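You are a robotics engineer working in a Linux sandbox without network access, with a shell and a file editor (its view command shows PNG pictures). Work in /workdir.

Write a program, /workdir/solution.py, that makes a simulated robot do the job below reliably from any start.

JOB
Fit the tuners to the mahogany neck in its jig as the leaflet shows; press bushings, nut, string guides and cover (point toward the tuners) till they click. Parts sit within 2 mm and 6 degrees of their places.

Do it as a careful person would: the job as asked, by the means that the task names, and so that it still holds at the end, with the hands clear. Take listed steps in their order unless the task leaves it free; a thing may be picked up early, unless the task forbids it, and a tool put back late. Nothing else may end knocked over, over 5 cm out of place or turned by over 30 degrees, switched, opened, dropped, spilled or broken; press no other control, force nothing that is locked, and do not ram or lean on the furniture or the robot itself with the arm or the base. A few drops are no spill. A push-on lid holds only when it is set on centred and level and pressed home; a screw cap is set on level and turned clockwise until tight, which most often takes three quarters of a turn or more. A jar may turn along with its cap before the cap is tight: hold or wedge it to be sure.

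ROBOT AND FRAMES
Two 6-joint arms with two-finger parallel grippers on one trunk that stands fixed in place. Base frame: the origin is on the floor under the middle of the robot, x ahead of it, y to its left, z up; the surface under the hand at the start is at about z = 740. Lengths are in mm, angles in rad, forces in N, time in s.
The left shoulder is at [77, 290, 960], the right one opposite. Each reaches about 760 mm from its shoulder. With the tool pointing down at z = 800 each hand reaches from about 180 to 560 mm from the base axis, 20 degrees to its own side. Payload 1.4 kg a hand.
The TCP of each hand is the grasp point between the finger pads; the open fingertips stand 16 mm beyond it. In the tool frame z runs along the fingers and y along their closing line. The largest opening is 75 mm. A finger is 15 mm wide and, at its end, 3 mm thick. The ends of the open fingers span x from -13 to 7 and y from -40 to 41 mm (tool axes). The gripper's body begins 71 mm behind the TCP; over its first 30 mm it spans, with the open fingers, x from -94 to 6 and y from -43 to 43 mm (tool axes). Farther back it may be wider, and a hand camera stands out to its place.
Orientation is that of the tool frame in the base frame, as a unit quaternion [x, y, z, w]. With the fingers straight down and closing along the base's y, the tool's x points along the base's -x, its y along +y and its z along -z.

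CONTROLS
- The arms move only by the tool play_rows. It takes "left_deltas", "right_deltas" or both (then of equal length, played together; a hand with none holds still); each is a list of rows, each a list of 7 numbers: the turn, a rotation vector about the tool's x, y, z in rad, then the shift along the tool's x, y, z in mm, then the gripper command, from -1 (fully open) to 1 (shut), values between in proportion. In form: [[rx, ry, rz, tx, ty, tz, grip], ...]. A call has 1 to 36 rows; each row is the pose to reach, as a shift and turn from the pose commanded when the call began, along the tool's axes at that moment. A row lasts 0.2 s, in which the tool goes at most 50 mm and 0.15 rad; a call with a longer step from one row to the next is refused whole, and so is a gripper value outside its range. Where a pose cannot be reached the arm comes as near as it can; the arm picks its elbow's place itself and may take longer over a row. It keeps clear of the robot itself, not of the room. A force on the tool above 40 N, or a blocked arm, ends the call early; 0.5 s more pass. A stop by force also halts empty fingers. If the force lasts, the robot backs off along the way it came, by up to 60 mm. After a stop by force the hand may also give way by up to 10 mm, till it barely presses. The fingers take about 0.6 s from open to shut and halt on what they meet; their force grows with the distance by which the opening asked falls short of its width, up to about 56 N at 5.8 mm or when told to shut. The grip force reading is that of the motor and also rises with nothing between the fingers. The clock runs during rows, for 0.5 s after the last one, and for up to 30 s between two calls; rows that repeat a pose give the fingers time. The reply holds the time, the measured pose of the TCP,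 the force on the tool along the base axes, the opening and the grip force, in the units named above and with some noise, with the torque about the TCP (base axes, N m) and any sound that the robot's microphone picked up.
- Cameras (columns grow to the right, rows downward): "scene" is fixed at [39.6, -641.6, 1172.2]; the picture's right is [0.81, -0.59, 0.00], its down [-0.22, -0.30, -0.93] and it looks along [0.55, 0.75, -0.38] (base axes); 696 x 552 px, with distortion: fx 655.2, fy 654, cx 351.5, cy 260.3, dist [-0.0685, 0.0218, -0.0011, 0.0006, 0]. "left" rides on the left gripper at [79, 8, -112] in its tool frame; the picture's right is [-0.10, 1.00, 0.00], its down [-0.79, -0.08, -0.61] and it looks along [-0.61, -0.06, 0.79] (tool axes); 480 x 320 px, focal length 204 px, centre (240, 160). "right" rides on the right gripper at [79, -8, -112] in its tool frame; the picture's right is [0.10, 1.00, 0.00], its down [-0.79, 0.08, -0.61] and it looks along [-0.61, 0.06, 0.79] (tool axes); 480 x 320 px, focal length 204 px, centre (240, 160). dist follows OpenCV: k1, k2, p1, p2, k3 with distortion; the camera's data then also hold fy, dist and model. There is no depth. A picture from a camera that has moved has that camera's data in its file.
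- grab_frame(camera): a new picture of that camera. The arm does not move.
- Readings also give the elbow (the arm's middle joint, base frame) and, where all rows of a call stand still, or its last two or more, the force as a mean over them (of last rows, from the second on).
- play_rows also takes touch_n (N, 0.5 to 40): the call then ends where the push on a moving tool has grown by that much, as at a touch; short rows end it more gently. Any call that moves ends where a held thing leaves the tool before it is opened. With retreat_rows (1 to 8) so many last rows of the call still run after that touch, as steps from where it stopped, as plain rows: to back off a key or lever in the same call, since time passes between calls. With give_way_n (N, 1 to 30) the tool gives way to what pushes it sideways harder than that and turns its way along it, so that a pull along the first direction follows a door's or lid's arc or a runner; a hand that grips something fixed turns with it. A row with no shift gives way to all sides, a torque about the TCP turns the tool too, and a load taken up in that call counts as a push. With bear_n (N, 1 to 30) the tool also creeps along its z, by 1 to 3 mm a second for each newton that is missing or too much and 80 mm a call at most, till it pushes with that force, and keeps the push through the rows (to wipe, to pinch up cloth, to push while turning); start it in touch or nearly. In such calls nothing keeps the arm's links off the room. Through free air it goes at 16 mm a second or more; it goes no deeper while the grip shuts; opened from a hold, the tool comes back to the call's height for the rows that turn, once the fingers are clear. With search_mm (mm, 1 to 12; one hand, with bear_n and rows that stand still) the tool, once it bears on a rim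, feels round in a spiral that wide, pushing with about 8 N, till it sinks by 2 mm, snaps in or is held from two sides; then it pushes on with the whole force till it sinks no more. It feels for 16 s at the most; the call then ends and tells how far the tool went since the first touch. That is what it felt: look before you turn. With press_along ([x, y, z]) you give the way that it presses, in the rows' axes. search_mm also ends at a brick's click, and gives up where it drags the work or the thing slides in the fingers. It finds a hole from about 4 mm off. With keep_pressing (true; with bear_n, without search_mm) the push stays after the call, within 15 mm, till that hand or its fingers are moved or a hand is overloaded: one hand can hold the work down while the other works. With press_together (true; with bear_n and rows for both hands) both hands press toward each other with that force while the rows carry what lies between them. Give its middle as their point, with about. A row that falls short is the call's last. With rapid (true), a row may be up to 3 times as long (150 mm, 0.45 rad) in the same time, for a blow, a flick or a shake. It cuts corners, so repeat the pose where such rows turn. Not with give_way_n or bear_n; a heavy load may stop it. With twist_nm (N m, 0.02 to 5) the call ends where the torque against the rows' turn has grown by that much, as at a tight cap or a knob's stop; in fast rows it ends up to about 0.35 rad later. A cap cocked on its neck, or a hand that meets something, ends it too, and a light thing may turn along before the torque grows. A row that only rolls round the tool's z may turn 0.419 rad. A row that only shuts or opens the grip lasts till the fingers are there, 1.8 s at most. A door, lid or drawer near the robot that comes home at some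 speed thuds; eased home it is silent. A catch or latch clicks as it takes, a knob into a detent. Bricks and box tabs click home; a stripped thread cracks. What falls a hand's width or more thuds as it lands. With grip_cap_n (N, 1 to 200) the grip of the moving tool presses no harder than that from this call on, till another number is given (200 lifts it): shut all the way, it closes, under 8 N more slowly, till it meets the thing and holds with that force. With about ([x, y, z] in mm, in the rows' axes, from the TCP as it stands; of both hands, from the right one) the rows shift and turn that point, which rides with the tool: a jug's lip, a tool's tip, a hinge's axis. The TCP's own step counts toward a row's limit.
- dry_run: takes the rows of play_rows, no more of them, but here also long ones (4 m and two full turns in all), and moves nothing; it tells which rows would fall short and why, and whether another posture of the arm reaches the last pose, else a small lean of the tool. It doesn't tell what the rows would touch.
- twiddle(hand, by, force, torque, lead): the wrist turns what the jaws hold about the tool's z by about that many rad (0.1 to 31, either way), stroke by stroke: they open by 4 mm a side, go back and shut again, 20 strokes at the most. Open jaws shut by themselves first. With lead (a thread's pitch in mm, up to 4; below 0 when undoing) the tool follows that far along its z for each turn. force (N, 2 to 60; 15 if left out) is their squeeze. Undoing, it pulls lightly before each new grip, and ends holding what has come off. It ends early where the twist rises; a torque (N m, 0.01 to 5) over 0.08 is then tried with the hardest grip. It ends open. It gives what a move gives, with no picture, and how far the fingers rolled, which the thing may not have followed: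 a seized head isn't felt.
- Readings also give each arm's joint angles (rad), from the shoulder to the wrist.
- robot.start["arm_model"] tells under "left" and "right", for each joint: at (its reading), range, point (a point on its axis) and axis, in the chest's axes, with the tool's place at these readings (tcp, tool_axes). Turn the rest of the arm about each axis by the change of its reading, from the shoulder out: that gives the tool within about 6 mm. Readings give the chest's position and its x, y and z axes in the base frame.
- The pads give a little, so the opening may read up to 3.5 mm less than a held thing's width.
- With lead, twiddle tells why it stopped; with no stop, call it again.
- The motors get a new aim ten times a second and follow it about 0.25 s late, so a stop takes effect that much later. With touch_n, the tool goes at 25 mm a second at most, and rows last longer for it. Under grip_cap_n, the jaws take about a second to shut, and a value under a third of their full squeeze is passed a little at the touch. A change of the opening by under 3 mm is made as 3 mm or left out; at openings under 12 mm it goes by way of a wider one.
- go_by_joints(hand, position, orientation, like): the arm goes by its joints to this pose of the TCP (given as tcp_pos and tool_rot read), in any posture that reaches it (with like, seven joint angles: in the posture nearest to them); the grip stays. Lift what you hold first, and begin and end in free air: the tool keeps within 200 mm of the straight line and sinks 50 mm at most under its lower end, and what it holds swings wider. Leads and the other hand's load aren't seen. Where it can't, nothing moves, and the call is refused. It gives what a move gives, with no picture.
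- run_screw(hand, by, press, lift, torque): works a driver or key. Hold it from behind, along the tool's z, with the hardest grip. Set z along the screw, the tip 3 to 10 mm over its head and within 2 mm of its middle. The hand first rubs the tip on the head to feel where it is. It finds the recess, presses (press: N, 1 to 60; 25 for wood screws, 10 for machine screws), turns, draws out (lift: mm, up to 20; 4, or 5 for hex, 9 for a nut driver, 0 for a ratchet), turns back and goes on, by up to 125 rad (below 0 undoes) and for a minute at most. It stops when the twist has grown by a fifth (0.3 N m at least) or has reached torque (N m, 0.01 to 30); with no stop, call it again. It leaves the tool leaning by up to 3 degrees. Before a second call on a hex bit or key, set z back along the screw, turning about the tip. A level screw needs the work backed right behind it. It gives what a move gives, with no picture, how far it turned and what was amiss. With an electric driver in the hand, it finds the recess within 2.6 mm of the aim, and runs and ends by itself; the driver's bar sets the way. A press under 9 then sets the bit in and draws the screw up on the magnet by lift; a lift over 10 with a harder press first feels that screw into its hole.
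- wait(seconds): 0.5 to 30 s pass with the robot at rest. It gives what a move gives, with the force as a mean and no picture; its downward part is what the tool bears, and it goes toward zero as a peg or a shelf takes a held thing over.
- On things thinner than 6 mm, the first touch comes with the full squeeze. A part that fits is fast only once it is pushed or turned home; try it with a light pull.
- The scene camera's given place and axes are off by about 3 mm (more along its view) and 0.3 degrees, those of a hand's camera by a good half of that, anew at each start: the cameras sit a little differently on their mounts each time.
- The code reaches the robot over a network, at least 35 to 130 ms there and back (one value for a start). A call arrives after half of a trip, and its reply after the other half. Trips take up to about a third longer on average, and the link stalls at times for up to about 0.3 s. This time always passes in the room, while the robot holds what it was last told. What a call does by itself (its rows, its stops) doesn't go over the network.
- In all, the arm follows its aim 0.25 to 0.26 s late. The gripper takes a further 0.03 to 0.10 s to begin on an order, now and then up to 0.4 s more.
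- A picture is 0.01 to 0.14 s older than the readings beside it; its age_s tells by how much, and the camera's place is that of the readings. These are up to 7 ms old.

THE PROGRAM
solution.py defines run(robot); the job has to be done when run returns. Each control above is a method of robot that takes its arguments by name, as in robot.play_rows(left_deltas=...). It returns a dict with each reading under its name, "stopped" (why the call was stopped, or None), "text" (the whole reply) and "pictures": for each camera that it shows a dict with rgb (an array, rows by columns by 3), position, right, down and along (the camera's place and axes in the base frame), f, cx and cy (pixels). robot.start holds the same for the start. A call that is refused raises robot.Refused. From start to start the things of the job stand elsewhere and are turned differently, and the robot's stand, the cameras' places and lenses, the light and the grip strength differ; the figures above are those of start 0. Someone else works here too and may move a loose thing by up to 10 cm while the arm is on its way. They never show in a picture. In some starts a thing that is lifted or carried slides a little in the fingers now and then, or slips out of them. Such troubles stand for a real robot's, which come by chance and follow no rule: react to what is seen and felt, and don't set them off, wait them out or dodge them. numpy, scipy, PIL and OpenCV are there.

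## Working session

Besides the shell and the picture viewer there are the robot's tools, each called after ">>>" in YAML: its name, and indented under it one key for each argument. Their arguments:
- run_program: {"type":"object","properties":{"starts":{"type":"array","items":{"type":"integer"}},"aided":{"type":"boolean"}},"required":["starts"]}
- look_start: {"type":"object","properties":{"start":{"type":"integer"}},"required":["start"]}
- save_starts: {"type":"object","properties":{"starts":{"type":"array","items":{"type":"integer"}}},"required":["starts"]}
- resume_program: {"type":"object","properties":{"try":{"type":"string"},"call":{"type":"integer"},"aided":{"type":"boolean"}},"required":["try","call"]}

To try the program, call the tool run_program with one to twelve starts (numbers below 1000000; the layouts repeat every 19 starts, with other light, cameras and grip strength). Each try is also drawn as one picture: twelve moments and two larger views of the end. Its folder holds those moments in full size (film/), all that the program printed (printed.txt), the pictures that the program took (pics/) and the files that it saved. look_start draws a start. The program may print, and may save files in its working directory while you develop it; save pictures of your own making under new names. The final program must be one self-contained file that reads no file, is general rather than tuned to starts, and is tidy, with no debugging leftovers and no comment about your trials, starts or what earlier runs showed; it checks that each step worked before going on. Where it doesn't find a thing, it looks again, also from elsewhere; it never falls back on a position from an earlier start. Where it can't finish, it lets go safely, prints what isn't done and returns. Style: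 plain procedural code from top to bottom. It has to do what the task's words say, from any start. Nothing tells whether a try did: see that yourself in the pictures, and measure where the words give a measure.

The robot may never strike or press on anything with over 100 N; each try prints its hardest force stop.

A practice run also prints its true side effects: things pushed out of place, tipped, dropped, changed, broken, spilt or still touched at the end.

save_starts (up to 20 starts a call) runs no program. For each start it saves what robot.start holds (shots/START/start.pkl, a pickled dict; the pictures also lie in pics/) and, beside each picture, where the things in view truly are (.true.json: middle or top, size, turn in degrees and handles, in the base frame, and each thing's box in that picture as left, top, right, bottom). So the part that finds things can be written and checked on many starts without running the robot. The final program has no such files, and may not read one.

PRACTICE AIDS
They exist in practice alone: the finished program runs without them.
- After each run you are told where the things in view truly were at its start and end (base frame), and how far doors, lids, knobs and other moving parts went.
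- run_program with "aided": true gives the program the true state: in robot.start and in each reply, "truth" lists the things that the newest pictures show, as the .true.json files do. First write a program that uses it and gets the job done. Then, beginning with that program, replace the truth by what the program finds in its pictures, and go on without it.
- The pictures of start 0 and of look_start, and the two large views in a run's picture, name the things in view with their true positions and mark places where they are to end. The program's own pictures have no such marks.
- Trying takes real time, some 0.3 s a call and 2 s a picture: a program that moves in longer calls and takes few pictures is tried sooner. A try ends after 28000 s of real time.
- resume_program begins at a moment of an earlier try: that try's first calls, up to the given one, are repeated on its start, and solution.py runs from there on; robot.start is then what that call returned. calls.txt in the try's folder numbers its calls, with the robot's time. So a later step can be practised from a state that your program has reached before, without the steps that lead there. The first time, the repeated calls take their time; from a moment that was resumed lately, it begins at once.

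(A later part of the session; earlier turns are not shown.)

```bash
cd /workdir && cat src/c_bench.py src/f_survey.py
```

```text
# ---------------------------------------------------------------- the bench and its landmarks

TABLE, TABLE_FRONT = 740.0, -210.0
# Slabs as (body, centre x, centre y, half width, half length, top).
SLABS = {"jig": ("jig", 0, 239.2, 52, 316.3, 754), "nest": ("jig", 0, 0, 35.8, 62.1, 765),
         "cork": ("jig", 0, 518, 36, 26, 770), "strip": ("strip", 0, 0, 24, 260, 749),
         "board": ("board", 0, 0, 130, 75, 749)}
# Surfaces whose edges are landmarks: the colour channel that falls across the edge, the least and
# greatest tone (red, blue, brightness) just inside it, and whether only its far edges will do.
SURFACES = {"jig": (1, 0, 0, 0.25, -9, -0.1, 9, -0.03, 9, 0), "nest": (-1, 0, 1, -9, 0.35, -9, 9, 9, 9, 0),
            "cork": (1, 0, 0, 0.45, -9, -0.4, 9, 9, 9, 0), "strip": (1, 0, 0, 0.36, -9, -0.8, 9, 9, 0.45, 0),
            "board": (1, 0, 0, 0.36, -9, -0.8, 9, 9, 0.45, 0), "mahogany": (1, 0, 0, 0.6, -9, -1.1, 9, 9, 0.3, 0),
            "fret": (1, 0, 0, 0.15, -0.2, -0.3, 0.7, 0.4, 9, 0), "rosewood": (0, -1, 0, 0.2, -0.05, -1.7, 0.9, 0.6, -0.3, 1)}

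# The neck's frame has its origin under the headstock, midway between the middle post holes.
HEAD_TOP, FINGERBOARD_TOP, NECK_BALANCE, NECK_END = 14.0, 26.0, 255.0, 545.2
POSTS = [(x, y) for y in (-40, 0, 40) for x in (21, -21)]
GUIDE_HOLES = [(19, 70.2), (-19, 70.2)]
CAVITY = (4.0, 63, 85)  # half width, from, to
NUT_EDGE = 105.9
HEAD_SIDE = [(0, -72.2), (38.7, -61), (37.2, -20), (36.7, 20), (36.5, 50), (35, 62), (32.5, 73), (28.7, 83), (24, 93)]


def outline_marks(body, surface, corners, spacing, closed=True):
    """Landmarks along a level outline that has the surface on its left, seen from above."""
    corners, rows = np.array(corners, float), []
    for start, end in zip(corners, np.roll(corners, -1, 0) if closed else corners[1:]):
        count = max(round(length(end - start) / spacing), 1)
        for share in (np.arange(count) + 0.5) / count:
            rows.append(np.r_[start + share * (end - start), unit(end - start), SURFACES[surface],
                              list(BODY_STATE).index(body)])
    return np.array(rows)


def rectangle(x, y, wide, long, height):
    return [[x + i * wide, y + j * long, height] for i, j in ((-1, -1), (1, -1), (1, 1), (-1, 1))]


def circle(x, y, radius, height, count):
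    angles, reach = np.arange(count) * 2 * np.pi / count, radius / np.cos(np.pi / count)
    return np.c_[x + reach * np.cos(angles), y + reach * np.sin(angles), np.full(count, height)]


def bench_marks():
    return np.vstack([outline_marks(body, name, rectangle(*slab), 4 if name == "nest" else 6)
                      for name, (body, *slab) in SLABS.items()])


def neck_half_width(y):
    return 21.5 + (y - NUT_EDGE) * 6 / (NECK_END - NUT_EDGE)


def neck_marks():
    side = [(x, y, HEAD_TOP) for x, y in HEAD_SIDE]
    holes = [circle(x, y, 4.8, HEAD_TOP, 12) for x, y in POSTS] + [circle(x, y, 2.25, HEAD_TOP, 8) for x, y in GUIDE_HOLES]
    holes.append(rectangle(0, (CAVITY[1] + CAVITY[2]) / 2, CAVITY[0], (CAVITY[2] - CAVITY[1]) / 2, HEAD_TOP))
    frets = NUT_EDGE + 610 * (1 - 2 ** (-np.arange(22) / 12))
    marks = [outline_marks("neck", "mahogany", [(-x, y, z) for x, y, z in side[:0:-1]] + side, 5, False)]
    marks += [outline_marks("neck", "mahogany", hole[::-1], 3) for hole in holes]
    marks += [outline_marks("neck", "fret", [(-15 * k, y - 1.3 * k, FINGERBOARD_TOP + 0.6), (15 * k, y - 1.3 * k, FINGERBOARD_TOP + 0.6)], 8, False)
              for y in frets[1:] for k in (1, -1)]
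    marks += [outline_marks("neck", "fret", circle(0, frets[n - 1:n + 1].mean(), 3.5, FINGERBOARD_TOP, 8), 9) for n in (3, 5, 7, 9, 15, 17, 19)]
    marks.append(outline_marks("neck", "rosewood", [(k * neck_half_width(y), y, FINGERBOARD_TOP) for k, y in (
        (1, NUT_EDGE), (1, NECK_END), (-1, NECK_END), (-1, NUT_EDGE))], 7, False))
    return np.vstack(marks)


def expect_body(name, frame, spread, pivot=(0, 0, 0)):
    """Starts over with a body that is thought to lie about here."""
    part = BODY_STATE[name]
    S.body[name], S.state[part], S.spread[part], S.spread[:, part] = frame, 0, 0, 0
    disturb(name, spread, pivot)


def disturb(name, spread, pivot=(0, 0, 0)):
    """Allows that a body may have been turned about a point of it, and shifted, by so much."""
    part, modes = BODY_STATE[name], np.eye(6)
    modes[3:, :3] = np.cross(S.body[name][:3, :3] @ pivot, np.eye(3)).T
    S.spread[part, part] += modes * np.square(spread) @ modes.T


def match_marks(view, camera, points, tangents, marks, reach):
    """Seeks each landmark across its edge; gives its error in pixels and whether it was found."""
    pixels, normals, _, _ = edge_geometry(camera, points, tangents)
    steps = np.arange(-np.ceil(reach.max()) - 3, np.ceil(reach.max()) + 3.1, 0.5)
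    line = pixels[:, None] + normals[:, None] * steps[:, None]
    channel = np.sum(sample(view.rgb, line) * marks[:, None, 6:9], -1)
    tone = np.roll(sample(view.tone, line), 3, 1)
    fall = np.roll(channel, 2, 1) - np.roll(channel, -2, 1)
    good = np.all((tone > marks[:, None, 9:12]) & (tone < marks[:, None, 12:15]), -1) & (fall > 10)
    inner, outer = np.roll(channel, 3, 1), np.roll(channel, -4, 1)
    good &= (inner - outer > 0.2 * np.maximum(abs(inner), abs(outer))) & (abs(steps) <= reach[:, None])
    good &= sample(view.mask, line, cv2.INTER_NEAREST) == 0
    error, merit = best_peaks(fall, good * fall * np.exp(-(steps / reach[:, None]) ** 2), steps)
    return error, merit > 0


def locate(view, widest=9.0):
    """Corrects the camera's pose and the filter by the landmarks in a picture.

    The landmarks that are surest come first; as they pin the pose down, the others come in reach.
    """
    arm, names = S.arm[view.hand], list(BODY_STATE)
    modes = np.zeros((30, STATE_SIZE))
    modes[:6, ARM_STATE[view.hand]] = error_modes(view.hand, arm.reading, arm.angles, arm.slack)
    modes[6:, 68:] = np.eye(24)
    prior = inverse(modes @ S.spread @ modes.T + 1e-12 * np.eye(30))
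    start = true_camera(view.hand, arm.reading, arm.angles, arm.slack)
    hub = (start @ inverse(arm.mount))[:3, 3]
    twists, normal, marks = np.zeros(30), prior, S.marks
    owner = marks[:, 16].astype(int)
    for stage in range(8):
        camera = twisted(start, twists[:6], hub)
        frames = np.array([twisted(S.body[name], twists[6 + 6 * k:12 + 6 * k]) for k, name in enumerate(names)])[owner]
        points = np.einsum("nij,nj->ni", frames[:, :3, :3], marks[:, :3]) + frames[:, :3, 3]
        tangents = np.einsum("nij,nj->ni", frames[:, :3, :3], marks[:, 3:6])
        pixels, _, gain, depth = edge_geometry(camera, points, tangents)
        slopes = np.zeros((len(marks), 30))
        slopes[:, :6] = -np.c_[np.cross(points - hub, gain), gain]
        for k in range(4):
            slopes[:, 6 + 6 * k:12 + 6 * k] = np.c_[np.cross(points - frames[:, :3, 3], gain), gain] * (owner == k)[:, None]
        doubt = np.sqrt(np.sum(slopes @ inverse(normal) * slopes, 1))
        seen = (depth > 30) & (depth < 480) & np.all((pixels > 3) & (pixels < (476, 316)), 1) & (doubt < widest)
        outward = np.cross(tangents, Z)
        seen &= (np.sum(gain * outward, 1) > 0.25) & (sample(view.mask, pixels, cv2.INTER_NEAREST) == 0)
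        seen &= (marks[:, 15] == 0) | (np.sum(outward * (points - camera[:3, 3]), 1) > 0)
        if seen.sum() < 8:
            return view
        reach = np.maximum(3 * doubt[seen], max(5 - stage / 2, 2))
        error, found = match_marks(view, camera, points[seen], tangents[seen], marks[seen], reach)
        slopes, error, scale = slopes[seen][found], error[found], np.maximum(reach[found] / 6, 0.3)
        step = np.zeros(30)
        for _ in range(4):
            weight = (0.02 if stage < 4 else 0.15) / (scale**2 + (error - slopes @ step) ** 2)
            normal = prior + slopes.T * weight @ slopes
            step = np.linalg.solve(normal, slopes.T @ (weight * error) - prior @ twists)
        twists += step
        if stage >= 4 and reach.max() < 4 and abs(slopes @ step).max(initial=0) < 0.3:
            break
    matched = owner[seen][found][abs(error - slopes @ step) < 0.7]
    view.matches, view.neck_matches = len(matched), np.sum(matched == names.index("neck"))
    if view.matches < 25:
        return view
    spreading = S.spread @ modes.T @ prior
    S.state += spreading @ twists
    S.spread -= spreading @ (inverse(prior) - inverse(normal)) @ spreading.T
    S.spread = (S.spread + S.spread.T) / 2
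    for name in names:
        S.body[name], S.state[BODY_STATE[name]] = twisted(S.body[name], S.state[BODY_STATE[name]]), 0
    view.camera = true_camera(view.hand, arm.reading, arm.angles, arm.slack)
    return view


def look(hand):
    return locate(snap(hand))


def nest_in(view):
    """The middle of the blue nest in the bench frame as this view has it, or None."""
    blue = ((view.tone[..., 1] > 0.35) & (view.tone[..., 2] > -1.1) & (view.tone[..., 0] < 0.05)).astype(np.uint8)
    count, labels, stats, _ = cv2.connectedComponentsWithStats(cv2.morphologyEx(blue, cv2.MORPH_OPEN, np.ones((3, 3))))
    if count < 2 or stats[1:, 4].max() < 150:
        return None
    points = on_level(view.camera, np.argwhere(labels == 1 + stats[1:, 4].argmax())[:, ::-1], 762)
    return np.percentile(points, [2, 98], axis=0).mean(0) * [1, 1, 0]


def anchor(view):
    """Ties this arm's errors to the nest, which the view has to show whole."""
    arm, middle = S.arm[view.hand], nest_in(view)
    if middle is None:
        raise Setback("the nest isn't in view")
    modes = np.zeros((6, STATE_SIZE))
    modes[:, ARM_STATE[view.hand]] = error_modes(view.hand, arm.reading, arm.angles, arm.slack)
    lever = middle + 762 * Z - (view.camera @ inverse(arm.mount))[:3, 3]
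    sight = middle + 762 * Z - view.camera[:3, 3]
    slopes = (np.eye(3) - np.outer(sight / sight[2], Z))[:2] @ np.c_[np.cross(np.eye(3), lever).T, np.eye(3)] @ modes
    gain = S.spread @ slopes.T @ inverse(slopes @ S.spread @ slopes.T + 9 * np.eye(2))
    S.state -= gain @ middle[:2]
    S.spread -= gain @ slopes @ S.spread
    return locate(view)


def expect_bench():
    """What is known of the bench before the first look: its layout, but not quite its place."""
    S.marks = bench_marks()
    expect_body("strip", pose(position=(-129.5, 187.5, 0)), [1e-5, 1e-5, 0.02, 7, 7, 0.01])
    expect_body("board", pose(position=(0, -187, 0)), [1e-5, 1e-5, 0.05, 8, 8, 0.01])
    expect_body("neck", pose(position=(132, 0, 0)), [1e-5] * 6)
    expect_body("jig", np.eye(4), [1e-5] * 6)
    for axis in (25, 26):
        both = np.array([axis, axis + 34])
        S.spread[np.ix_(both, both)] += 20.0**2


# ---------------------------------------------------------------- getting to know the bench

def view_of(hand, target, distance, **options):
    tool, cost = viewpoint(hand, np.array(target, float), distance, **options)
    if np.isinf(cost):
        raise Setback(f"the {hand} camera can't get there")
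    travel(hand, tool, np.inf)
    return look(hand)


def nest_sides_found(view):
    """How many of the nest's sides lie in the picture just where they should."""
    marks = outline_marks("jig", "nest", rectangle(*SLABS["nest"][1:]), 4)
    error, found = match_marks(view, view.camera, marks[:, :3], marks[:, 3:6], marks, np.full(len(marks), 3.0))
    return sum(np.mean((found & (abs(error) < 1))[marks[:, 3:6] @ way > 0.9]) > 0.35 for way in (X, Y, -X, -Y))


def find_nest(hand, first):
    """Looks for the nest, centres the camera on it and ties the arm to the bench."""
    for guess in ((0, 0), (0, 0), (-100, -100), (-100, 100), (100, 100), (100, -100)):
        target = np.r_[guess, 762.0]
        for _ in range(4):
            travel(hand, viewpoint(hand, target, 290, steepness=15 * DEG)[0], np.inf)
            view = snap(hand)
            middle = nest_in(view)
            if middle is None or length(middle[:2] - target[:2]) < 35:
                break
            target[:2] = middle[:2]
        if middle is None:
            continue
        if first:
            S.origin = S.origin + middle
            view.camera = shifted(view.camera, -middle)
        saved = S.state.copy(), S.spread.copy(), dict(S.body)
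        if nest_sides_found(anchor(view)) == 4:
            return view
        S.state, S.spread, S.body = saved
    raise Setback("the nest wasn't found")


def measure_fingers(hand):
    """Sees the fingers against the bench at three openings."""
    shots = []
    for width in (75, 45, 20):
        set_fingers(hand, width)
        shots.append((snap(hand), S.arm[hand].width))
    fit_fingers(hand, shots)


SURVEY = {"right": [(0, -110), (-130, -150), (-130, -270), (0, -260), (130, -270), (130, -140), (120, 20), (-130, -30)],
          "left": [(130, 130), (130, 300), (110, 460), (0, 480), (-130, 450), (-130, 330), (-130, 210), (-130, 90)]}
BENCH_AREAS = (((TABLE_FRONT, 80), (-90, 540)), ((TABLE_FRONT, 210), (-350, -90)))


def neck_pattern():
    """Points on and round the neck, and how each counts for mahogany, for rosewood and for a bright spot."""
    rows = [(x, y, HEAD_TOP, 0, 0, -3) for x, y in POSTS]
    rows += [(0, y, FINGERBOARD_TOP, 0, 0, 3) for y in (187.5, 245.3, 297, 343, 452.5, 481.3, 506.5)]
    for side in (1, -1):
        for gap, sign in ((-12, 0.5), (-4, 1), (4, -0.7), (12, -0.4)):
            rows += [(side * (x + gap), y, HEAD_TOP, sign, 0, 0) for x, y in HEAD_SIDE[1:]]
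            rows += [(side * 12, -68 - gap, HEAD_TOP, sign, 0, 0)]
            rows += [(side * (neck_half_width(y) + gap), y, FINGERBOARD_TOP, 0, sign, 0) for y in np.linspace(115, 535, 12)]
            rows += [(side * 12, y, FINGERBOARD_TOP, 0, sign, 0) for y in (NUT_EDGE - gap, NECK_END + gap)]
    return np.array(rows)


def neck_signs(view):
    """Where a picture shows mahogany, rosewood and bright spots, with a blank margin round it."""
    tone = cv2.GaussianBlur(view.tone, (0, 0), 1.2)
    woods = [np.exp(-np.sum(((tone - mean) / [0.08, 0.06, 0.8]) ** 2, -1) / 2) - 0.25 for mean in ((0.65, 0, -0.2), (0.34, 0.12, -0.45))]
    spots = np.clip(3 * (tone[..., 2] - cv2.GaussianBlur(tone[..., 2], (0, 0), 6)), -1, 1)
    return np.pad(np.dstack([*woods, spots]) * (view.mask == 0)[..., None], ((20, 20), (20, 20), (0, 0))).astype(np.float32)


def find_neck(views, centre, shifts, turns):
    """Finds the neck, whose middle is within so much of a centre: many guesses are improved, and ever fewer kept."""
    pattern, signs, chance = neck_pattern(), [neck_signs(view) for view in views], np.random.default_rng(S.setbacks)
    limits = np.r_[turns, shifts]
    guesses = (np.c_[chance.triangular(-1, 0, 1, (16000, 3)), chance.uniform(-1, 1, (16000, 3))] * limits)[:, None]
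    for blur, kept in zip((9, 8, 7, 6, 5, 4, 4, 3, 3, 2, 2, 2, 1.5, 1.5, 1, 1), np.geomspace(300, 2, 16).astype(int)):
        frames = pose(turn(guesses.reshape(-1, 6)[:, :3]), centre + guesses.reshape(-1, 6)[:, 3:]) @ pose(position=-NECK_BALANCE * Y)
        places, score = apply(frames, pattern[:, :3]).astype(np.float32), 0
        for view, sign in zip(views, signs):
            pixels, depth = project(view.camera, places)
            score = score + np.einsum("nij,ij,ni->n", sample(cv2.GaussianBlur(sign, (0, 0), blur), pixels + 20), pattern[:, 3:], depth > 20)
        scores = score.reshape(len(guesses), -1)
        best = guesses[np.arange(len(guesses)), scores.argmax(1)][np.argsort(-scores.max(1))[:kept]]
        steps = chance.normal(size=(kept, 4000 // kept, 6)) * blur * [0.002, 0.03, 0.003, 0.7, 2, 1]
        steps *= chance.uniform(0, 1, steps.shape) ** 2 * (np.arange(4000 // kept) > 0)[:, None]
        guesses = np.clip(best[:, None] + 2 * steps, -limits, limits)
    expect_body("neck", frames[score.argmax()], np.minimum([0.005, 0.03, 0.006, 1.5, 1.5, 1.5], limits), NECK_BALANCE * Y)


def survey():
    """Ties both arms to the bench, and finds the neck and the loose parts."""
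    S.parts, S.cradle, S.neck_known, views = [], None, False, []
    forget()
    expect_bench()
    for hand in ("right", "left"):
        views.append(find_nest(hand, hand == "right"))
        measure_fingers(hand)
        views += [view_of(hand, (x, y, 750), 210) for x, y in SURVEY[hand]]
    views = [view for view in views if view.matches > 40]
    find_neck(views, (135, 250, 764), (60, 60, 1), (0.002, 0.005, 0.1))
    S.cradle, S.neck_known, S.marks = S.body["neck"], True, np.vstack([bench_marks(), neck_marks()])
    map_ground()
    for area in BENCH_AREAS:
        S.parts += find_parts(views, area, S.parts)
    note("survey", views=views, found=S.parts)


def overview(targets, distance):
    """Pictures of these places on the bench, each by the hand that gets there most easily."""
    costs = [{hand: viewpoint(hand, np.r_[target, 750.0], distance)[1] + 0.004 * length(target + S.origin[:2] - [200, 300 * SIDE[hand]])
              for hand in HANDS} for target in targets]
    views = []
    for hand in sorted(HANDS, key=lambda each: each != S.active):
        for target, cost in zip(targets, costs):
            tool = viewpoint(hand, np.r_[target, 750.0], distance)[0]
            if hand == min(cost, key=cost.get) and cost[hand] < np.inf and can_reach(hand, [tool]):
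                travel(hand, tool, np.inf)
                views.append(look(hand))
    return views


def recount(views, area):
    """Strikes off the loose parts that have left an area, and adds those that are new in it."""
    map_ground()
    for part in [part for part in S.parts if not part.fitted and not part.lodged]:
        showing = views_on(views, middle_of(part))
        if showing and all(low < at < high for at, (low, high) in zip(middle_of(part), area)):
            seen = refit(part.kind, showing, part.frame, np.diag([0.01, 0.01, 0.02, 1, 1, 0.1]))
            if seen.colour < 0.1:
                S.parts.remove(part)
    found = find_parts(views, area, S.parts)
    S.parts += found
    note("recount", views=views, found=found)


def loose_parts(kind):
    return [part for part in S.parts if part.kind == kind and not part.fitted]


def take_stock(kind):
    """Looks round the place where a part went missing; if none of this kind is at hand, at those like it, and then all over."""
    if S.missed_at is not None:
        x, y = np.clip(S.missed_at[:2], [-90, -280], [110, 480])
        S.missed_at = None
        corners = [(x + i * 55, y + j * 55) for i, j in ((-1, -1), (1, -1), (1, 1), (-1, 1))]
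        recount(overview(np.array(corners), 210), ((max(x - 140, TABLE_FRONT), min(x + 140, 215)), (max(y - 140, -400), min(y + 140, 620))))
    while kind and not loose_parts(kind):
        alike = [part for part in S.parts if S.shapes[part.kind].colour == S.shapes[kind].colour
                 and not (part.fitted or part.lodged or part.inspected)]
        if not alike:
            break
        look_closer(min(alike, key=lambda part: part.edges))
    if kind and not loose_parts(kind):
        S.searches += 1
        targets = np.array(SURVEY["right"] + SURVEY["left"] + [(0, 0), (0, 160), (0, 320)]) + 45 * np.sin(S.searches * np.array([2.1, 1.3]))
        views = overview(targets, 190)
        S.parts = [part for part in S.parts if part.fitted or part.lodged]
        recount(views, ((TABLE_FRONT, 215), (-400, 620)))
```

```bash
cd /workdir && cat src/a_base.py; sed -n 1,175p src/d_parts.py
```

```text
"""Fits tuners, neck, bushings, nut, cover and string guides as the leaflet shows.

Lengths are in mm and angles in rad. Poses are 4 x 4 matrices in the bench frame: the origin lies
on the floor under the middle of the blue nest, y runs along the jig toward the heel, z is up.
"""
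import cv2
import numpy as np
from scipy.spatial.transform import Rotation


class Record:
    """A bundle of named values."""

    def __init__(self, **values):
        vars(self).update(values)


S = Record()  # all that the program knows about the robot and the bench
HANDS = ("left", "right")
SIDE = {"left": 1.0, "right": -1.0}
X, Y, Z = np.eye(3)
DEG = np.pi / 180


class Setback(Exception):
    """A step did not work out and has to be tried afresh."""


class Defeat(Exception):
    """A step did not work out however often it was tried."""


# ---------------------------------------------------------------- geometry

def turn(vector):
    return Rotation.from_rotvec(vector).as_matrix()


def turn_of(matrix):
    return Rotation.from_matrix(matrix[..., :3, :3]).as_rotvec()


def pose(rotation=np.eye(3), position=(0, 0, 0)):
    rotation, position = np.asarray(rotation, float), np.asarray(position, float)
    result = np.zeros(np.broadcast_shapes(rotation.shape[:-2], position.shape[:-1]) + (4, 4))
    result[..., :3, :3], result[..., :3, 3], result[..., 3, 3] = rotation, position, 1
    return result


def inverse(frame):
    return np.linalg.inv(frame)


def apply(frame, points):
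    return points @ np.swapaxes(frame[..., :3, :3], -1, -2) + frame[..., None, :3, 3]


def shifted(frame, shift):
    return pose(frame[..., :3, :3], frame[..., :3, 3] + shift)


def twisted(frame, twist, centre=None):
    """The frame turned by twist[:3] about the centre and shifted by twist[3:]."""
    centre = frame[:3, 3] if centre is None else centre
    rotation = turn(twist[:3])
    return pose(rotation @ frame[:3, :3], rotation @ (frame[:3, 3] - centre) + centre + twist[3:])


def twist_between(start, end):
    return np.r_[turn_of(end[:3, :3] @ start[:3, :3].T), end[:3, 3] - start[:3, 3]]


def length(vectors):
    return np.sqrt(np.sum(np.square(vectors), axis=-1))


def unit(vectors):
    return vectors / (length(vectors)[..., None] + 1e-12)


def pointing_down(yaw=0.0, pitch=0.0, roll=0.0):
    """Tool orientation; a positive pitch swings the fingers away from the hand's camera."""
    return turn(Z * yaw) @ turn(-Y * pitch) @ turn(X * roll) @ np.diag([-1.0, 1, -1])


# ---------------------------------------------------------------- arm model

JOINTS = [0, 1, 3, 4, 5, 6]
LOWER = np.array([-2.583, -1.536, 0.035, -1.536, 0.035, -2.059])
UPPER = np.array([3.019, 2.059, 3.054, 1.536, 3.107, 2.059])
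WRIST = np.array([-43.0, 0, -167])
UPPER_ARM, FOREARM, WRIST_LINK, ELBOW_BEND = 264.0, 252.2, 73.5, 0.2402


def joint_angles(hand, tool):
    """Inverse kinematics for tool poses in the base frame; NaN where out of reach."""
    side, rotation = SIDE[hand], tool[..., :3, :3]
    wrist = tool[..., :3, 3] + rotation @ WRIST - [60, 300 * side, 960]
    azimuth = np.arctan2(wrist[..., 1], wrist[..., 0])
    out = np.stack([np.cos(azimuth), np.sin(azimuth), 0 * azimuth], -1)
    across = np.stack([-out[..., 1], out[..., 0], 0 * azimuth], -1)
    fingers = rotation[..., 2]
    dip = np.arctan2(np.sum(fingers * out, -1), fingers[..., 2]) % (2 * np.pi)
    swing = np.pi / 2 + side * np.arcsin(np.clip(np.sum(fingers * across, -1), -1, 1))
    axis = -np.cos(dip)[..., None] * out + np.sin(dip)[..., None] * Z
    roll = np.arctan2(np.sum(axis * rotation[..., 1], -1), -np.sum(axis * rotation[..., 0], -1))
    radius = np.hypot(wrist[..., 0], wrist[..., 1]) - 20 - WRIST_LINK * np.sin(dip)
    height = wrist[..., 2] - WRIST_LINK * np.cos(dip)
    cosine = (radius**2 + height**2 - UPPER_ARM**2 - FOREARM**2) / (2 * UPPER_ARM * FOREARM)
    bend = np.arccos(np.where(abs(cosine) < 1, cosine, np.nan))
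    lift = np.arctan2(radius, height) - np.arctan2(FOREARM * np.sin(bend), UPPER_ARM + FOREARM * np.cos(bend))
    elbow = bend + ELBOW_BEND
    return np.stack([-side * azimuth, lift, elbow, dip - lift - elbow, swing, -side * roll], -1)


def joint_axes(hand, angles):
    """The axis of each joint, a point on each axis, and the tool's pose, in the base frame."""
    model, frame = S.arm[hand].model, np.eye(4)
    axes, points = unit(np.array(model["axis"])[JOINTS]), np.array(model["point"])[JOINTS] + 960 * Z
    for k, rotation in enumerate(turn(axes * (angles - np.array(model["at"])[JOINTS])[:, None])):
        step = pose(rotation, points[k] - rotation @ points[k])
        axes[k], points[k] = frame[:3, :3] @ axes[k], frame[:3, :3] @ points[k] + frame[:3, 3]
        frame = frame @ step
    rest = pose(turn(turn_of(np.transpose(model["tool_axes"]))), model["tcp"] + 960 * Z)
    return axes, points, frame @ rest


# The readings differ from the truth by joint offsets, sag, backlash, the camera's mount, the arm's
# foot and a remainder that changes with posture. A Kalman filter holds these for both arms, along
# with the errors in the poses of the bodies whose edges serve as landmarks.
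REMAINDER = np.array([0.002] * 3 + [0.45] * 3)
ARM_MEAN = np.r_[np.zeros(6), [0.0007, 0.001, 0.009, 0.017], [-0.0026] + [-0.0007] * 5, np.zeros(6),
                 [0, -0.012, 0, 0, 0, 0], np.zeros(6)]
ARM_SPREAD = np.r_[[0.012] * 3 + [0.04] * 3, [0.001, 0.001, 0.006, 0.01], [0.001] * 6,
                   [0.004] * 3 + [2.0] * 3, [0.008] * 3 + [6.0] * 3, REMAINDER]
ARM_STATE = {"left": slice(0, 34), "right": slice(34, 68)}
BODY_STATE = {"strip": slice(68, 74), "board": slice(74, 80), "neck": slice(80, 86), "jig": slice(86, 92)}
STATE_SIZE = 92


def error_modes(hand, reading, angles, slack):
    """How each of the arm's errors turns and shifts the tool, as twists about the read TCP."""
    axes, points, _ = joint_axes(hand, angles)
    rotation, centre = reading[:3, :3], reading[:3, 3]
    joints = np.c_[axes, np.cross(axes, centre - points)].T
    wrist = centre + rotation @ WRIST
    places = np.array([(points[1] + points[2]) / 2, (points[2] + points[3]) / 2, (points[3] + wrist) / 2,
                       wrist + 20 * rotation[:, 2], centre + rotation @ [-35, 0, -90]])
    weights = -9.81e-3 * np.outer([1.2, 1.0, 0.45, 0.4, 0.7], Z)
    torques = [np.cross(places[k - 1:] - points[k], weights[k - 1:]).sum(0) @ axes[k] for k in range(1, 5)]
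    foot = np.eye(6)
    foot[3:, :3] = np.cross(np.eye(3), centre - points[0]).T
    return np.c_[joints, joints[:, 1:5] * torques, joints * slack, np.kron(np.eye(2), rotation), foot, np.eye(6)]


def true_camera(hand, reading, angles, slack):
    """Where the hand's camera is in the bench frame when the arm reads like this."""
    twist = error_modes(hand, reading, angles, slack) @ S.state[ARM_STATE[hand]]
    return shifted(twisted(reading @ S.arm[hand].mount, twist, reading[:3, 3]), -S.origin)


def tool_pose(hand):
    arm = S.arm[hand]
    return true_camera(hand, arm.reading, arm.angles, arm.slack) @ arm.tool_in_camera


def reading_for(hand, tool):
    """What the arm has to read for its tool to be truly at this pose."""
    arm, reading = S.arm[hand], shifted(tool, S.origin)
    for _ in range(3):
        angles = joint_angles(hand, reading)
        angles = np.where(np.isnan(angles), arm.angles, angles)
        slack = np.clip(arm.slack + (angles - arm.angles) / 0.003, -1, 1)
        reading = reading @ inverse(true_camera(hand, reading, angles, slack) @ arm.tool_in_camera) @ tool
    return reading


def loosen(hand, amount):
    """Forgets this share of the remainder in the arm's error."""
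    part = slice(ARM_STATE[hand].stop - 6, ARM_STATE[hand].stop)
    keep = np.sqrt(max(1 - amount, 0))
    S.state[part] *= keep
    S.spread[part] *= keep
    S.spread[:, part] *= keep
    S.spread[part, part] += np.diag(amount * REMAINDER**2)


def call(control, **arguments):
    """Uses one of the robot's controls, and counts the parts that are heard to click in and to pop out."""
    reply = getattr(S.robot, control)(**arguments)
    heard = " ".join(line for line in reply["text"].splitlines() if "heard" in line)
    S.clicks += ("snap" in heard or "click" in heard) - ("pop" in heard)
    return reply


def take_readings(reply):
    for hand, arm in S.arm.items():
        angles = np.array(reply[hand + "_joint angles"])[JOINTS]
        change = angles - arm.angles
        arm.slack = np.clip(arm.slack + np.where(abs(change) > 0.0015, change, 0) / 0.003, -1, 1)
        if abs(change).max() > 0.0015:
            loosen(hand, 1 - 0.93 * np.exp(-length(change) / 0.3))
        arm.angles = angles
        arm.reading = pose(Rotation.from_quat(reply[hand + "_tool_rot"]).as_matrix(), reply[hand + "_tcp_pos"])
        arm.width = reply[hand + "_grip_width"]
        arm.force = np.array(reply[hand + "_ft_force"])


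def forget():
    """Starts the filter afresh."""
    S.state, S.body = np.r_[ARM_MEAN, ARM_MEAN, np.zeros(24)], {}
    S.spread = np.diag(np.r_[ARM_SPREAD, ARM_SPREAD, np.ones(24)] ** 2)


def begin(robot):
    S.robot, S.arm, S.active, S.origin = robot, {}, None, np.array([440.0, -70, 0])
    S.done, S.clicks, S.missed_at, S.searches, S.setbacks = 0, 0, None, 0, 0
    S.shapes, S.neck_known = part_shapes(), False
    S.grips = part_grips()
    forget()
    for hand in HANDS:
        side = SIDE[hand]
        along, right = np.array([-0.609, -0.061 * side, 0.791]), np.array([-0.0998 * side, 0.995, 0])
        mount = pose(turn(turn_of(np.c_[right, np.cross(along, right), along])), [79, 8 * side, -112])
        S.arm[hand] = Record(model=robot.start["arm_model"][hand], mount=mount, tool_in_camera=inverse(mount),
                             angles=np.array(robot.start[hand + "_joint angles"])[JOINTS], slack=np.zeros(6),
                             lag=np.zeros(6), windup=np.zeros(6), load=0.0, grip=-1.0, held=None, mat=None, pictures=0)
    take_readings(robot.start)


# ---------------------------------------------------------------- the parts' shapes

IVORY, BRASS, DARK, STEEL, MIRROR, SHADED = range(6)
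CRADLE = ((0, 230, 15, 302, -16, "jig"), (0, -20, 37, 14, 0, "any"), (0, 517, 37, 14, 0, "any"))
PEGS = [(0, y, 3.0, 753.0) for y in np.linspace(-238, 4, 6)] + [(0, y, 4.5, 756.0) for y in (56, 104)]


def sphere_directions(count):
    height = 1 - (2 * np.arange(count) + 1) / count
    angle = np.arange(count) * np.pi * (3 - 5**0.5)
    return np.c_[np.sqrt(1 - height**2) * np.cos(angle), np.sqrt(1 - height**2) * np.sin(angle), height]


SIGHTS = sphere_directions(300)


def solid(material, outline, levels, frame=np.eye(4)):
    """A convex solid: the outline, scaled and raised as each (scale, height) of the levels says."""
    rings = np.array([apply(frame, np.c_[np.array(outline) * scale, np.full(len(outline), height)]) for scale, height in levels])
    following = np.roll(rings, -1, 1)
    faces = list(np.stack([rings[:-1], following[:-1], following[1:], rings[1:]], 2).reshape(-1, 4, 3))
    faces += [rings[0, ::-1], rings[-1]]
    normals = np.array([unit(np.cross(face, np.roll(face, -1, 0)).sum(0)) for face in faces])
    offsets = np.array([face[0] @ normal for face, normal in zip(faces, normals)])
    return Record(material=material, faces=faces, normals=normals, offsets=offsets, corners=rings.reshape(-1, 3))


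def turned_solid(material, levels, frame=np.eye(4)):
    return solid(material, circle(0, 0, 0.987, 0, 16)[:, :2], levels, frame)


def rounded(wide, long, radius):
    angles = np.repeat(np.arange(4), 3) * 90 * DEG + np.tile([0, 45, 90], 4) * DEG
    signs = np.repeat([[1, 1], [-1, 1], [-1, -1], [1, -1]], 3, 0)
    return signs * [wide - radius, long - radius] + radius * np.c_[np.cos(angles), np.sin(angles)]


def block(material, x, y, wide, long, bottom, top):
    return solid(material, np.array(rectangle(x, y, wide, long, 0))[:, :2], [(1, bottom), (1, top)])


def hidden(solids, points, sights):
    """For each line of sight and each point, whether one of the solids is in the way."""
    result = np.zeros((len(sights), len(points)), bool)
    for body in solids:
        slope = (sights @ body.normals.T + 1e-7).astype(np.float32)[:, None]
        crossing = (body.offsets - 0.03 - points @ body.normals.T).astype(np.float32) / slope
        result |= np.where(slope < 0, crossing, 0).max(-1) < np.where(slope > 0, crossing, np.inf).min(-1)
    return result


def shape(solids, anchors, spacing, **facts):
    """Samples of a part's surface and edges, and the directions from which each can be seen.

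    The anchors tell where in the part each telling material shows most, the clearest first.
    Among the facts, spins counts the turns about z that look alike (0 for a round part), and rests lists
    the attitudes to set it down in: the direction that then points up, and how many degrees it may be off.
    """
    skin, edges = [], []
    for body in solids:
        triangles = np.array([(face[0], face[k], face[k + 1], normal) for face, normal in zip(body.faces, body.normals)
                              for k in range(1, len(face) - 1)])
        first, second = triangles[:, 1] - triangles[:, 0], triangles[:, 2] - triangles[:, 0]
        areas = np.cumsum(length(np.cross(first, second)) / 2)
        count = np.arange(int(areas[-1] / spacing**2) + 1) + 0.5
        which = np.searchsorted(areas, count * areas[-1] / len(count))
        shares = np.outer(count, [0.7549, 0.5698]) % 1
        shares = np.where(shares.sum(1, keepdims=True) > 1, 1 - shares, shares)
        points = triangles[which, 0] + shares[:, :1] * first[which] + shares[:, 1:] * second[which]
        skin.append(np.c_[points, triangles[which, 3], np.full(len(count), body.material)])
        sides = {}
        for face, normal in zip(body.faces, body.normals):
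            for start, end in zip(face, np.roll(face, -1, 0)):
                sides.setdefault(tuple(sorted((tuple(start), tuple(end)))), []).append(normal)
        for (start, end), normals in sides.items():
            step = np.subtract(end, start)
            count = max(round(length(step) / (1.5 * spacing)), 1)
            if length(step) > 0.3:
                edges += [np.r_[start + step * (k + 0.5) / count, unit(step), normals[0], normals[1], length(step) / count]
                          for k in range(count)]
    skin, edges = np.vstack(skin), np.array(edges)
    skin_seen = ~hidden(solids, skin[:, :3] + 0.05 * skin[:, 3:6], SIGHTS)
    edge_seen = ~hidden(solids, edges[:, :3] + 0.05 * (edges[:, 6:9] + edges[:, 9:12]), SIGHTS)
    outer, outer_edges = skin_seen.any(0), edge_seen.any(0)
    corners = np.vstack([body.corners for body in solids])
    hull = np.vstack([corners[np.unique((corners @ SIGHTS.T).argmax(0))], skin[outer, :3][::outer.sum() // 70 + 1]])
    colour = next(iter(anchors))
    return Record(solids=solids, anchors=anchors, colour=colour, patch=spacing**2, skin=skin[outer], edges=edges[outer_edges],
                  skin_seen=skin_seen[:, outer], edge_seen=edge_seen[:, outer_edges], hull=hull,
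                  radius=length(corners - anchors[colour]).max(), **facts)


def with_up(up):
    """The shortest turn that makes this direction of a part point up."""
    axis = np.cross(unit(up), Z)
    return turn((unit(axis) if length(axis) > 1e-6 else X) * np.arccos(np.clip(unit(up)[2], -1, 1)))


def attitudes(resting, leaning, yaws):
    """Orientations in which a part may lie, and for each whether it would rest so on level ground."""
    ups = np.array([with_up(np.array(up, float)) for up in [*resting, *leaning]])
    spins = turn(np.outer(np.radians(yaws), Z))
    return Record(rotations=(spins[None] @ ups[:, None]).reshape(-1, 3, 3), resting=unit(np.array(resting, float)),
                  level=np.repeat(np.arange(len(ups)) < len(resting), len(spins)))


def tipped(degrees, toward=(0,)):
    return [(np.sin(a) * np.cos(b), np.sin(a) * np.sin(b), np.cos(a)) for a in np.radians(degrees) for b in np.radians(toward)]


def tuner_shape(side):
    """Origin under the post, x toward the button; the shaft and most of the housing lie to this side."""
    offset = 7.6 * side
    solids = [solid(STEEL, rounded(9.85, 11.7, 3.7), [(1, 0), (1, 10.15)], pose(position=1.8 * side * Y)),
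              turned_solid(STEEL, [(4.0, 10.15), (4.0, 15)]), turned_solid(STEEL, [(2.85, 15), (2.85, 36.9)]),
              turned_solid(STEEL, [(1.35, 9.85), (1.35, 26.5)], pose(turn(Y * np.pi / 2), (0, offset, 6.1))),
              solid(IVORY, rounded(6.85, 8.9, 4.7), [(1, 4.45), (1, 7.75)], pose(position=(33.1, offset, 0)))]
    fallen = [X, Y, -Y, (0.97, 0, -0.25), (0, 0.97, -0.25), (0.05, -0.93, -0.36), (-0.3, 0.9, -0.31), (-0.62, 0, -0.79)]
    leaning = tipped((18, 36), range(0, 360, 45)) + tipped((56, 80, 118), range(0, 360, 60))
    return shape(solids, {IVORY: (33.1, offset, 6), STEEL: (0, 1.8 * side, 8)}, 2.0, weight=(2, 1.5 * side, 8), spins=1, needed=3, scatter=6,
                 rests=[(Z, 28), (side * Y, 12)], attitudes=attitudes([Z, *np.multiply(fallen, [1, side, 1])], leaning, range(0, 360, 8)))


def part_shapes():
    bushing = [turned_solid(BRASS, [(4.55, 0), (4.55, 5.9)]), turned_solid(BRASS, [(7.04, 5.9), (7.04, 7.8), (6.5, 9)]),
               turned_solid(DARK, [(3.1, -0.08), (3.1, 9.08)])]
    guide = [turned_solid(STEEL, [(1.2, 0), (1.8, 0.8), (1.8, 6.3)]), turned_solid(STEEL, [(3.45, 6.3), (3.45, 12.6)]),
             turned_solid(STEEL, [(5.4, 12.6), (5.4, 15.7)])]
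    nut = [block(IVORY, 0, 0, 21.5, 2.25, 0, 9.5)]
    cover = [block(DARK, 0, 0, 3.5, 10.7, 0, 6.15),
             solid(IVORY, [(0, -19.1), (7, -11.7), (10.5, 17.15), (-10.5, 17.15), (-7, -11.7)], [(1, 6.15), (1, 8.9)])]
    rolled_nut = [(x, *np.array(up)[[0, 2]]) for x in (-0.25, 0, 0.25) for up in tipped(range(-60, 91, 30))]
    return {
        "far tuner": tuner_shape(-1), "near tuner": tuner_shape(1),
        "bushing": shape(bushing, {BRASS: (0, 0, 6)}, 1.2, weight=(0, 0, 6), spins=0, needed=6, scatter=4,
                         rests=[(Z, 20), (*tipped((63,)), 42), (-Z, 20)],
                         attitudes=attitudes(tipped((0, 63, 180)), tipped((15, 30, 45, 80, 95, 115, 135, 158)), range(0, 360, 15))),
        "guide": shape(guide, {STEEL: (0, 0, 10)}, 1.1, weight=(0, 0, 11.5), spins=0, needed=2, scatter=6,
                       rests=[(*tipped((73,)), 40), (-Z, 15)],
                       attitudes=attitudes(tipped((73, 180)), tipped((0, 20, 40, 57, 90, 108, 128, 155)), range(0, 360, 12))),
        "nut": shape(nut, {IVORY: (0, 0, 5)}, 1.8, weight=(0, 0, 5), spins=2, needed=1, scatter=10,
                     rests=[(Z, 16), (Y, 36), (-Y, 36), (-Z, 16)],
                     attitudes=attitudes([Y, Z], rolled_nut, range(0, 180, 5))),
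        "cover": shape(cover, {IVORY: (0, 0, 7.5)}, 1.7, weight=(0, 0, 6), spins=1, needed=1, scatter=6,
                       rests=[(Z, 14), *((up, 60) for up in tipped((38, -38))), (-Z, 30)],
                       attitudes=attitudes([Z, -Z], tipped((14, 28, 42, 60), range(0, 360, 45)), range(0, 360, 10))),
    }


# ---------------------------------------------------------------- finding parts in pictures

MAP_CORNER, MAP_SIZE = np.array([-330, -450]), (660, 1130)
# Tones of the surfaces behind the parts, and how far they vary.
BACKDROP = {"mat": (0, 0, 0, 0.035, 0.035, 0.14), "wood": (0.53, -0.08, -0.2, 0.05, 0.06, 0.16),
            "jig": (0.43, -0.18, 0.45, 0.04, 0.07, 0.16), "nest": (-0.2, 0.62, -0.1, 0.1, 0.1, 0.2),
            "mahogany": (0.7, -0.06, -0.2, 0.08, 0.07, 0.2), "dim": (0.55, -0.15, -0.7, 0.16, 0.2, 0.4),
            "any": (0.3, 0, 0, 2, 2, 2)}


def ground_blocks():
    """What parts may rest on, as (outline of the top, backdrop of top and sides), from low to high."""
    blocks = [(np.array(rectangle(x, 100, 250, 900, TABLE)), TABLE, "any", "any") for x in (TABLE_FRONT - 248, 465)]
    for name, top, side in (("strip", "wood", "dim"), ("board", "wood", "dim"), ("jig", "jig", "dim"),
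                            ("nest", "nest", "nest"), ("cork", "dim", "dim")):
        body, *slab = SLABS[name]
        frame = S.body[body]
        blocks.append((apply(frame, np.array(rectangle(*slab))), 754 if slab[-1] > 754 else TABLE, top, side))
        if name == "strip":
            blocks += [(apply(frame, circle(*peg, 8)), 749, "jig", "dim") for peg in PEGS]
    head = [(k * x, y, HEAD_TOP) for k in (1, -1) for x, y in HEAD_SIDE] + [(k * 22, NUT_EDGE, HEAD_TOP) for k in (1, -1)]
    shank = [(k * neck_half_width(y), y, FINGERBOARD_TOP) for k in (1, -1) for y in (NUT_EDGE, NECK_END)]
    if S.cradle is not None:
        blocks += [(apply(S.cradle, np.array(rectangle(*slab))), TABLE, top, "dim") for *slab, top in CRADLE]
```

```bash
cd /workdir && cat ed.py && sed -n 175,260p src/d_parts.py && grep -n "def resting_lift" -A8 src/d_parts.py && grep -n "def new_part" -A6 src/d_parts.py && cat lib.py | sed -n 1,80p
```

```text
def edit(p,*pairs):
    p='/workdir/'+p;s=open(p).read()
    for a,b in pairs:
        if isinstance(a,tuple):
            i=s.index(a[0]);j=s.index(a[1],i) if a[1] else len(s);s=s[:i]+b+s[j:]
        else:
            assert s.count(a)==1,(p,a,s.count(a));s=s.replace(a,b)
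    open(p,'w').write(s)
        blocks += [(apply(S.cradle, np.array(rectangle(*slab))), TABLE, top, "dim") for *slab, top in CRADLE]
    if S.neck_known:
        neck = S.body["neck"]
        tops = ((head, "mahogany"), (rectangle(0, 103.5, 21.5, 2.6, 20.5), "dim"), (rectangle(0, 98.7, 21.5, 2.2, 23.2), "dim"),
                (shank, "any"), (rectangle(0, 121, 21.5, 15, FINGERBOARD_TOP), "dim"))
        blocks += [(apply(neck, np.array(outline)), neck[2, 3] + 13 * (name == "dim"), name, "dim" if name == "dim" else "any") for outline, name in tops]
    return blocks


def map_ground():
    S.ground = np.full(MAP_SIZE, TABLE, np.float32)
    for outline, _, _, _ in ground_blocks():
        fill(S.ground, (outline[:, :2] - MAP_CORNER)[:, ::-1], float(outline[:, 2].mean()))
    S.footing = cv2.erode(S.ground, np.ones((3, 3)))


def ground_at(points, ground=None):
    cells = np.clip((points[..., :2] - MAP_CORNER + 0.5).astype(int), 0, np.subtract(MAP_SIZE, 1))
    return (S.ground if ground is None else ground)[cells[..., 0], cells[..., 1]]


def evidence(view):
    """For each material, a map of how well each pixel speaks for it rather than for the bare bench."""
    if getattr(view, "maps", None) is not None:
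        return view.maps
    labels = np.zeros(PICTURE, np.uint8)
    for outline, foot, top, side in ground_blocks():
        for points, name in ((np.vstack([outline, outline * [1, 1, 0] + foot * Z]), side), (outline, top)):
            fill(labels, silhouette(view.camera, points), list(BACKDROP).index(name))
    table = np.array(list(BACKDROP.values()), np.float32)[labels]
    mean = cv2.GaussianBlur(table[..., :3], (0, 0), 1.1)
    variance = cv2.GaussianBlur(table[..., :3] ** 2 + table[..., 3:] ** 2, (0, 0), 1.1) - mean**2
    tone, rgb = cv2.GaussianBlur(view.tone, (0, 0), 0.6), cv2.GaussianBlur(view.rgb, (0, 0), 0.6)
    grain = (2.2 / (rgb[..., [0, 2, 1]] + 2)) ** 2
    away = tone - mean
    away[..., 2] = np.where(away[..., 2] < 0, away[..., 2] / 4, away[..., 2])
    strange = np.clip((np.sqrt(np.sum(away**2 / (variance + grain), -1)) - 1.8) / 1.8, 0, 1)
    red, blue, light = np.moveaxis(tone, -1, 0)

    def within(value, low, high, margin):
        return np.clip(np.minimum(value - low, high - value) / margin + 1, 0, 1)

    glare = within(rgb[..., 1], 238, 999, 20)
    ivory = within(red, 0.24, 0.35, 0.08) * within(blue, -0.06, 0.13, 0.07) * (0.6 + 0.4 * within(light, 0.2, 9, 0.5))
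    brass = within(blue, -9, -0.3, 0.17) * within(red, 0.1, 0.8, 0.2)
    steel = within(red, 0.17, 0.33, 0.1) * within(blue, 0.11, 0.3, 0.1)
    ivory, brass, steel = np.maximum(ivory, glare * (blue > -0.05)), np.maximum(brass, glare * 0.8), np.maximum(steel, glare * (blue > 0.05))
    dark = within(light, -9, -0.9, 0.6)
    view.maps = np.array([strange * (1.7 * ivory + 0.3) - 1, strange * (1.7 * brass + 0.3) - 1, 1.2 * dark - 0.4,
                          strange * (0.8 * steel + 0.8) - 0.6, strange * (0.6 - 0.4 * ivory * (light > 0.2)) - 0.12,
                          strange * (0.7 * ivory + 0.6) - 0.3], np.float32)
    view.maps[:, (labels == list(BACKDROP).index("any")) | (view.mask > 0)] = 0
    view.slopes = np.dstack([cv2.Sobel(np.sqrt(view.rgb + 2), cv2.CV_32F, *order, scale=1 / 8) for order in ((1, 0), (0, 1))])
    return view.maps


def choose(weights, count):
    """For each row, so many columns drawn evenly by weight, and the weight that each then stands for."""
    total = weights.sum(1) + 1e-9
    running = np.cumsum(weights, 1) / total[:, None] + np.arange(len(weights))[:, None]
    wanted = (np.arange(count) + 0.5) / count + np.arange(len(weights))[:, None]
    index = np.searchsorted(running.ravel(), wanted) - weights.shape[1] * np.arange(len(weights))[:, None]
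    return np.clip(index, 0, weights.shape[1] - 1), total / count


def sights_of(model, frames, view):
    """The direction to the camera in each part frame, and the nearest tabulated direction."""
    sight = unit(apply(inverse(frames), view.camera[None, :3, 3])[:, 0] - model.weight)
    return sight, (sight @ SIGHTS.T).argmax(1)


def visible_skin(model, frames, view, count):
    """Points spread evenly over what shows of the part, their materials, and the area of each."""
    sight, nearest = sights_of(model, frames, view)
    facing = sight @ model.skin[:, 3:6].T
    index, area = choose(np.maximum(facing, 0) * model.skin_seen[nearest] * model.patch, count)
    skin = model.skin[index]
    mirrored = 2 * np.take_along_axis(facing, index, 1)[..., None] * skin[..., 3:6] - sight[:, None]
    low = (skin[..., 6] == STEEL) & (np.sum(mirrored * frames[:, None, 2, :3], -1) < 0.05)
    steep = (skin[..., 6] == IVORY) & (np.sum(skin[..., 3:6] * frames[:, None, 2, :3], -1) < 0.45)
    return apply(frames, skin[..., :3]), np.select([low, steep], [MIRROR, SHADED], skin[..., 6]).astype(int), area


def visible_edges(model, frames, view, count):
    """Points spread along the part's outline and creases, their directions, and the length of each."""
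    sight, nearest = sights_of(model, frames, view)
275:def resting_lift(model, frames):
276-    """How far each pose has to be raised to just touch the ground."""
277-    points = apply(frames, model.hull)
278-    return (ground_at(points, S.footing) - points[..., 2]).max(-1)
279-
280-
281-def resolution(view, point):
282-    return FOCAL / max(project(view.camera, point)[1], 1)
283-
398:def new_part(kind, frame, **facts):
399-    """A part is fitted once it is in its place, and lodged if it is stuck there askew."""
400-    return Record(kind=kind, frame=frame, fitted=False, lodged=False, inspected=False, tries=0, failed=[], **facts)
401-
402-
403-def identify(kinds, views, spot, material):
404-    """The part of one of these kinds that best explains a material that the views show at a spot."""
# development: loads the source parts into this namespace
import glob,pickle,sys,time
for f in sorted(glob.glob('/workdir/src/*.py')): exec(compile(open(f).read(),f,'exec'))
from mont import mont
from util import start,truth
np.set_printoptions(precision=2,suppress=True,linewidth=180)
def bgr(v,gamma=1): return np.ascontiguousarray((np.clip(v[:,:,::-1]/255.,0,1)**gamma*255).astype(np.uint8))
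def replay(path,each=None):
    D=pickle.load(open(path,'rb'));cur={}
    begin(Record(start=D['start'],grab_frame=lambda camera:{'pictures':{camera:cur['p']}}));expect_bench();V=[];first=True
    for h in HANDS[::-1]:
        cur['p']=D['start']['pictures'][h];v=snap(h);n=nest_in(v)
        try: fit_fingers(h,[(v,S.arm[h].width)])
        except Setback as e: print(e)
        if n is None: print('no nest',h);continue
        if first: S.origin=S.origin+n;v=snap(h);first=False
        anchor(v);V.append(v);v.tag='start';v.k=-1
    if each: each()
    for k,e in enumerate(D['log']):
        if e['cam']=='scene': continue
        take_readings(e['read']);cur['p']=e['pic'];v=look(e['cam']);v.tag=e['tag'];v.k=k;v.truth=e['truth'];V.append(v)
    return V
def draw(v,pts,col=(0,0,255),im=None,sc=1):
    if im is None: im=cv2.resize(bgr(v.rgb),None,fx=sc,fy=sc,interpolation=cv2.INTER_CUBIC)
    uv,z=project(v.camera,pts)
    for u,w in (uv[z>20]+.5)*sc-.5:
        if abs(u)+abs(w)<1e4: cv2.circle(im,(int(round(u)),int(round(w))),0 if sc<3 else 1,col,-1)
    return im
def markpts():
    F=np.array([S.body[n] for n in BODY_STATE])[S.marks[:,16].astype(int)]
    return np.einsum('nij,nj->ni',F[:,:3,:3],S.marks[:,:3])+F[:,:3,3]
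def ortho(V,x0,x1,y0,y1,z,sc,F=np.eye(4),pw=6):
    # picture right = +y, down = +x (so that it is seen from above, unmirrored)
    gy,gx=np.meshgrid(np.arange(y0,y1,1/sc),np.arange(x0,x1,1/sc));P=apply(F,np.stack([gx,gy,gx*0+z],-1).reshape(-1,3)).reshape(gx.shape+(3,));A=0;W=1e-30
    for v in V:
        if v.matches<60: continue
        uv,d=project(v.camera,P);ok=(d>20)&(uv[...,0]>0)&(uv[...,0]<479)&(uv[...,1]>0)&(uv[...,1]<319)
        uv=uv.astype('f4');ok&=cv2.remap(v.mask,uv,None,0)==0
        w=ok*((v.camera[2,3]-P[...,2])/np.maximum(d,20)**3*1e4)**pw
        A=A+cv2.remap(v.rgb,uv,None,cv2.INTER_CUBIC)*w[...,None];W=W+w
    return A/W[...,None]
def grid(im,x0,y0,sc,step=10):
    for k in range(int(np.ceil(y0/step)),int((y0+im.shape[1]/sc)/step)+1):
        u=int(round((k*step-y0)*sc));cv2.line(im,(u,0),(u,8),(0,255,255));cv2.putText(im,str(k*step),(u-10,20),0,.4,(0,255,255))
        for j in range(int(np.ceil(x0/step)),int((x0+im.shape[0]/sc)/step)+1):
            w=int(round((j*step-x0)*sc));cv2.drawMarker(im,(u,w),(0,255,255),0,3)
            cv2.putText(im,str(j*step),(2,w+4),0,.4,(0,255,255))
    return im
def slim(v): return Record(**{**vars(v),'rgb':v.rgb.astype(np.uint8),'tone':None,'mat':S.arm[v.hand].mat if not hasattr(v,'mat') else v.mat})
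def fat(v):
    rgb=v.rgb.astype('f4');l=np.log(rgb+2)
    return Record(**{**vars(v),'rgb':rgb,'tone':np.dstack([l[...,0]-l[...,1],l[...,2]-l[...,1],l[...,1]])-v.mat})
def extra(r): return [l for l in r['text'].split('\n') if not l.startswith(('left_','right_','chest','time_s','left joints','right joints','head pan','truth'))]
def overlay(v,parts,c,half,out=200):
    uv,d=project(v.camera,np.array(c,float));r=half*204/d;k=out/(2*r);A=np.array([[k,0,out/2-.5-k*uv[0]],[0,k,out/2-.5-k*uv[1]]])
    im=cv2.warpAffine(bgr(v.rgb,.8),A,(out,out),flags=cv2.INTER_CUBIC)
    for p in parts:
        P=visible_edges(S.shapes[p.kind],p.frame[None],v,110)[0][0]
        for u,w in project(v.camera,P)[0]*k+A[:,2]:
            if 0<=u<out-1 and 0<=w<out-1: im[int(w+.5),int(u+.5)]=(255,0,255)
    return im
def mid(p):
    C=np.vstack([b.corners for b in S.shapes[p.kind].solids]);return apply(p.frame,((C.min(0)+C.max(0))/2)[None])[0]
def dg(T): return np.r_[turn_of(T),T[:3,3]]
def tilt(p): return np.degrees(np.arccos(np.clip(p.frame[2,2],-1,1)))
def text(im,t): cv2.putText(im,t,(2,12),0,.42,(0,255,255));return im
LOG=[]
def note(what,**k):
    if not hasattr(S.robot,'n'): return
    def sl(v):
        v=slim(v);v.maps=v.slopes=None;v.rgb=cv2.imencode('.png',v.rgb)[1];v.mask=cv2.imencode('.png',v.mask)[1];return v
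    e=dict(what=what,call=S.robot.n,**k)
    if 'view' in e: e['view']=sl(e['view'])
    if 'views' in e: e['views']=[sl(v) for v in e['views']]
    for n in ('part',):
        if n in e and e[n] is not None: e[n]=Record(**vars(e[n]))
    if 'found' in e: e['found']=[Record(**vars(p)) for p in e['found']]
    if what not in('settle','nudge','press'): e['truth']=S.robot.truth;e['body']=dict(S.body)
    if what not in('settle','nudge','press'):
        with open('notes.pkls','ab') as o: pickle.dump(e,o)
```

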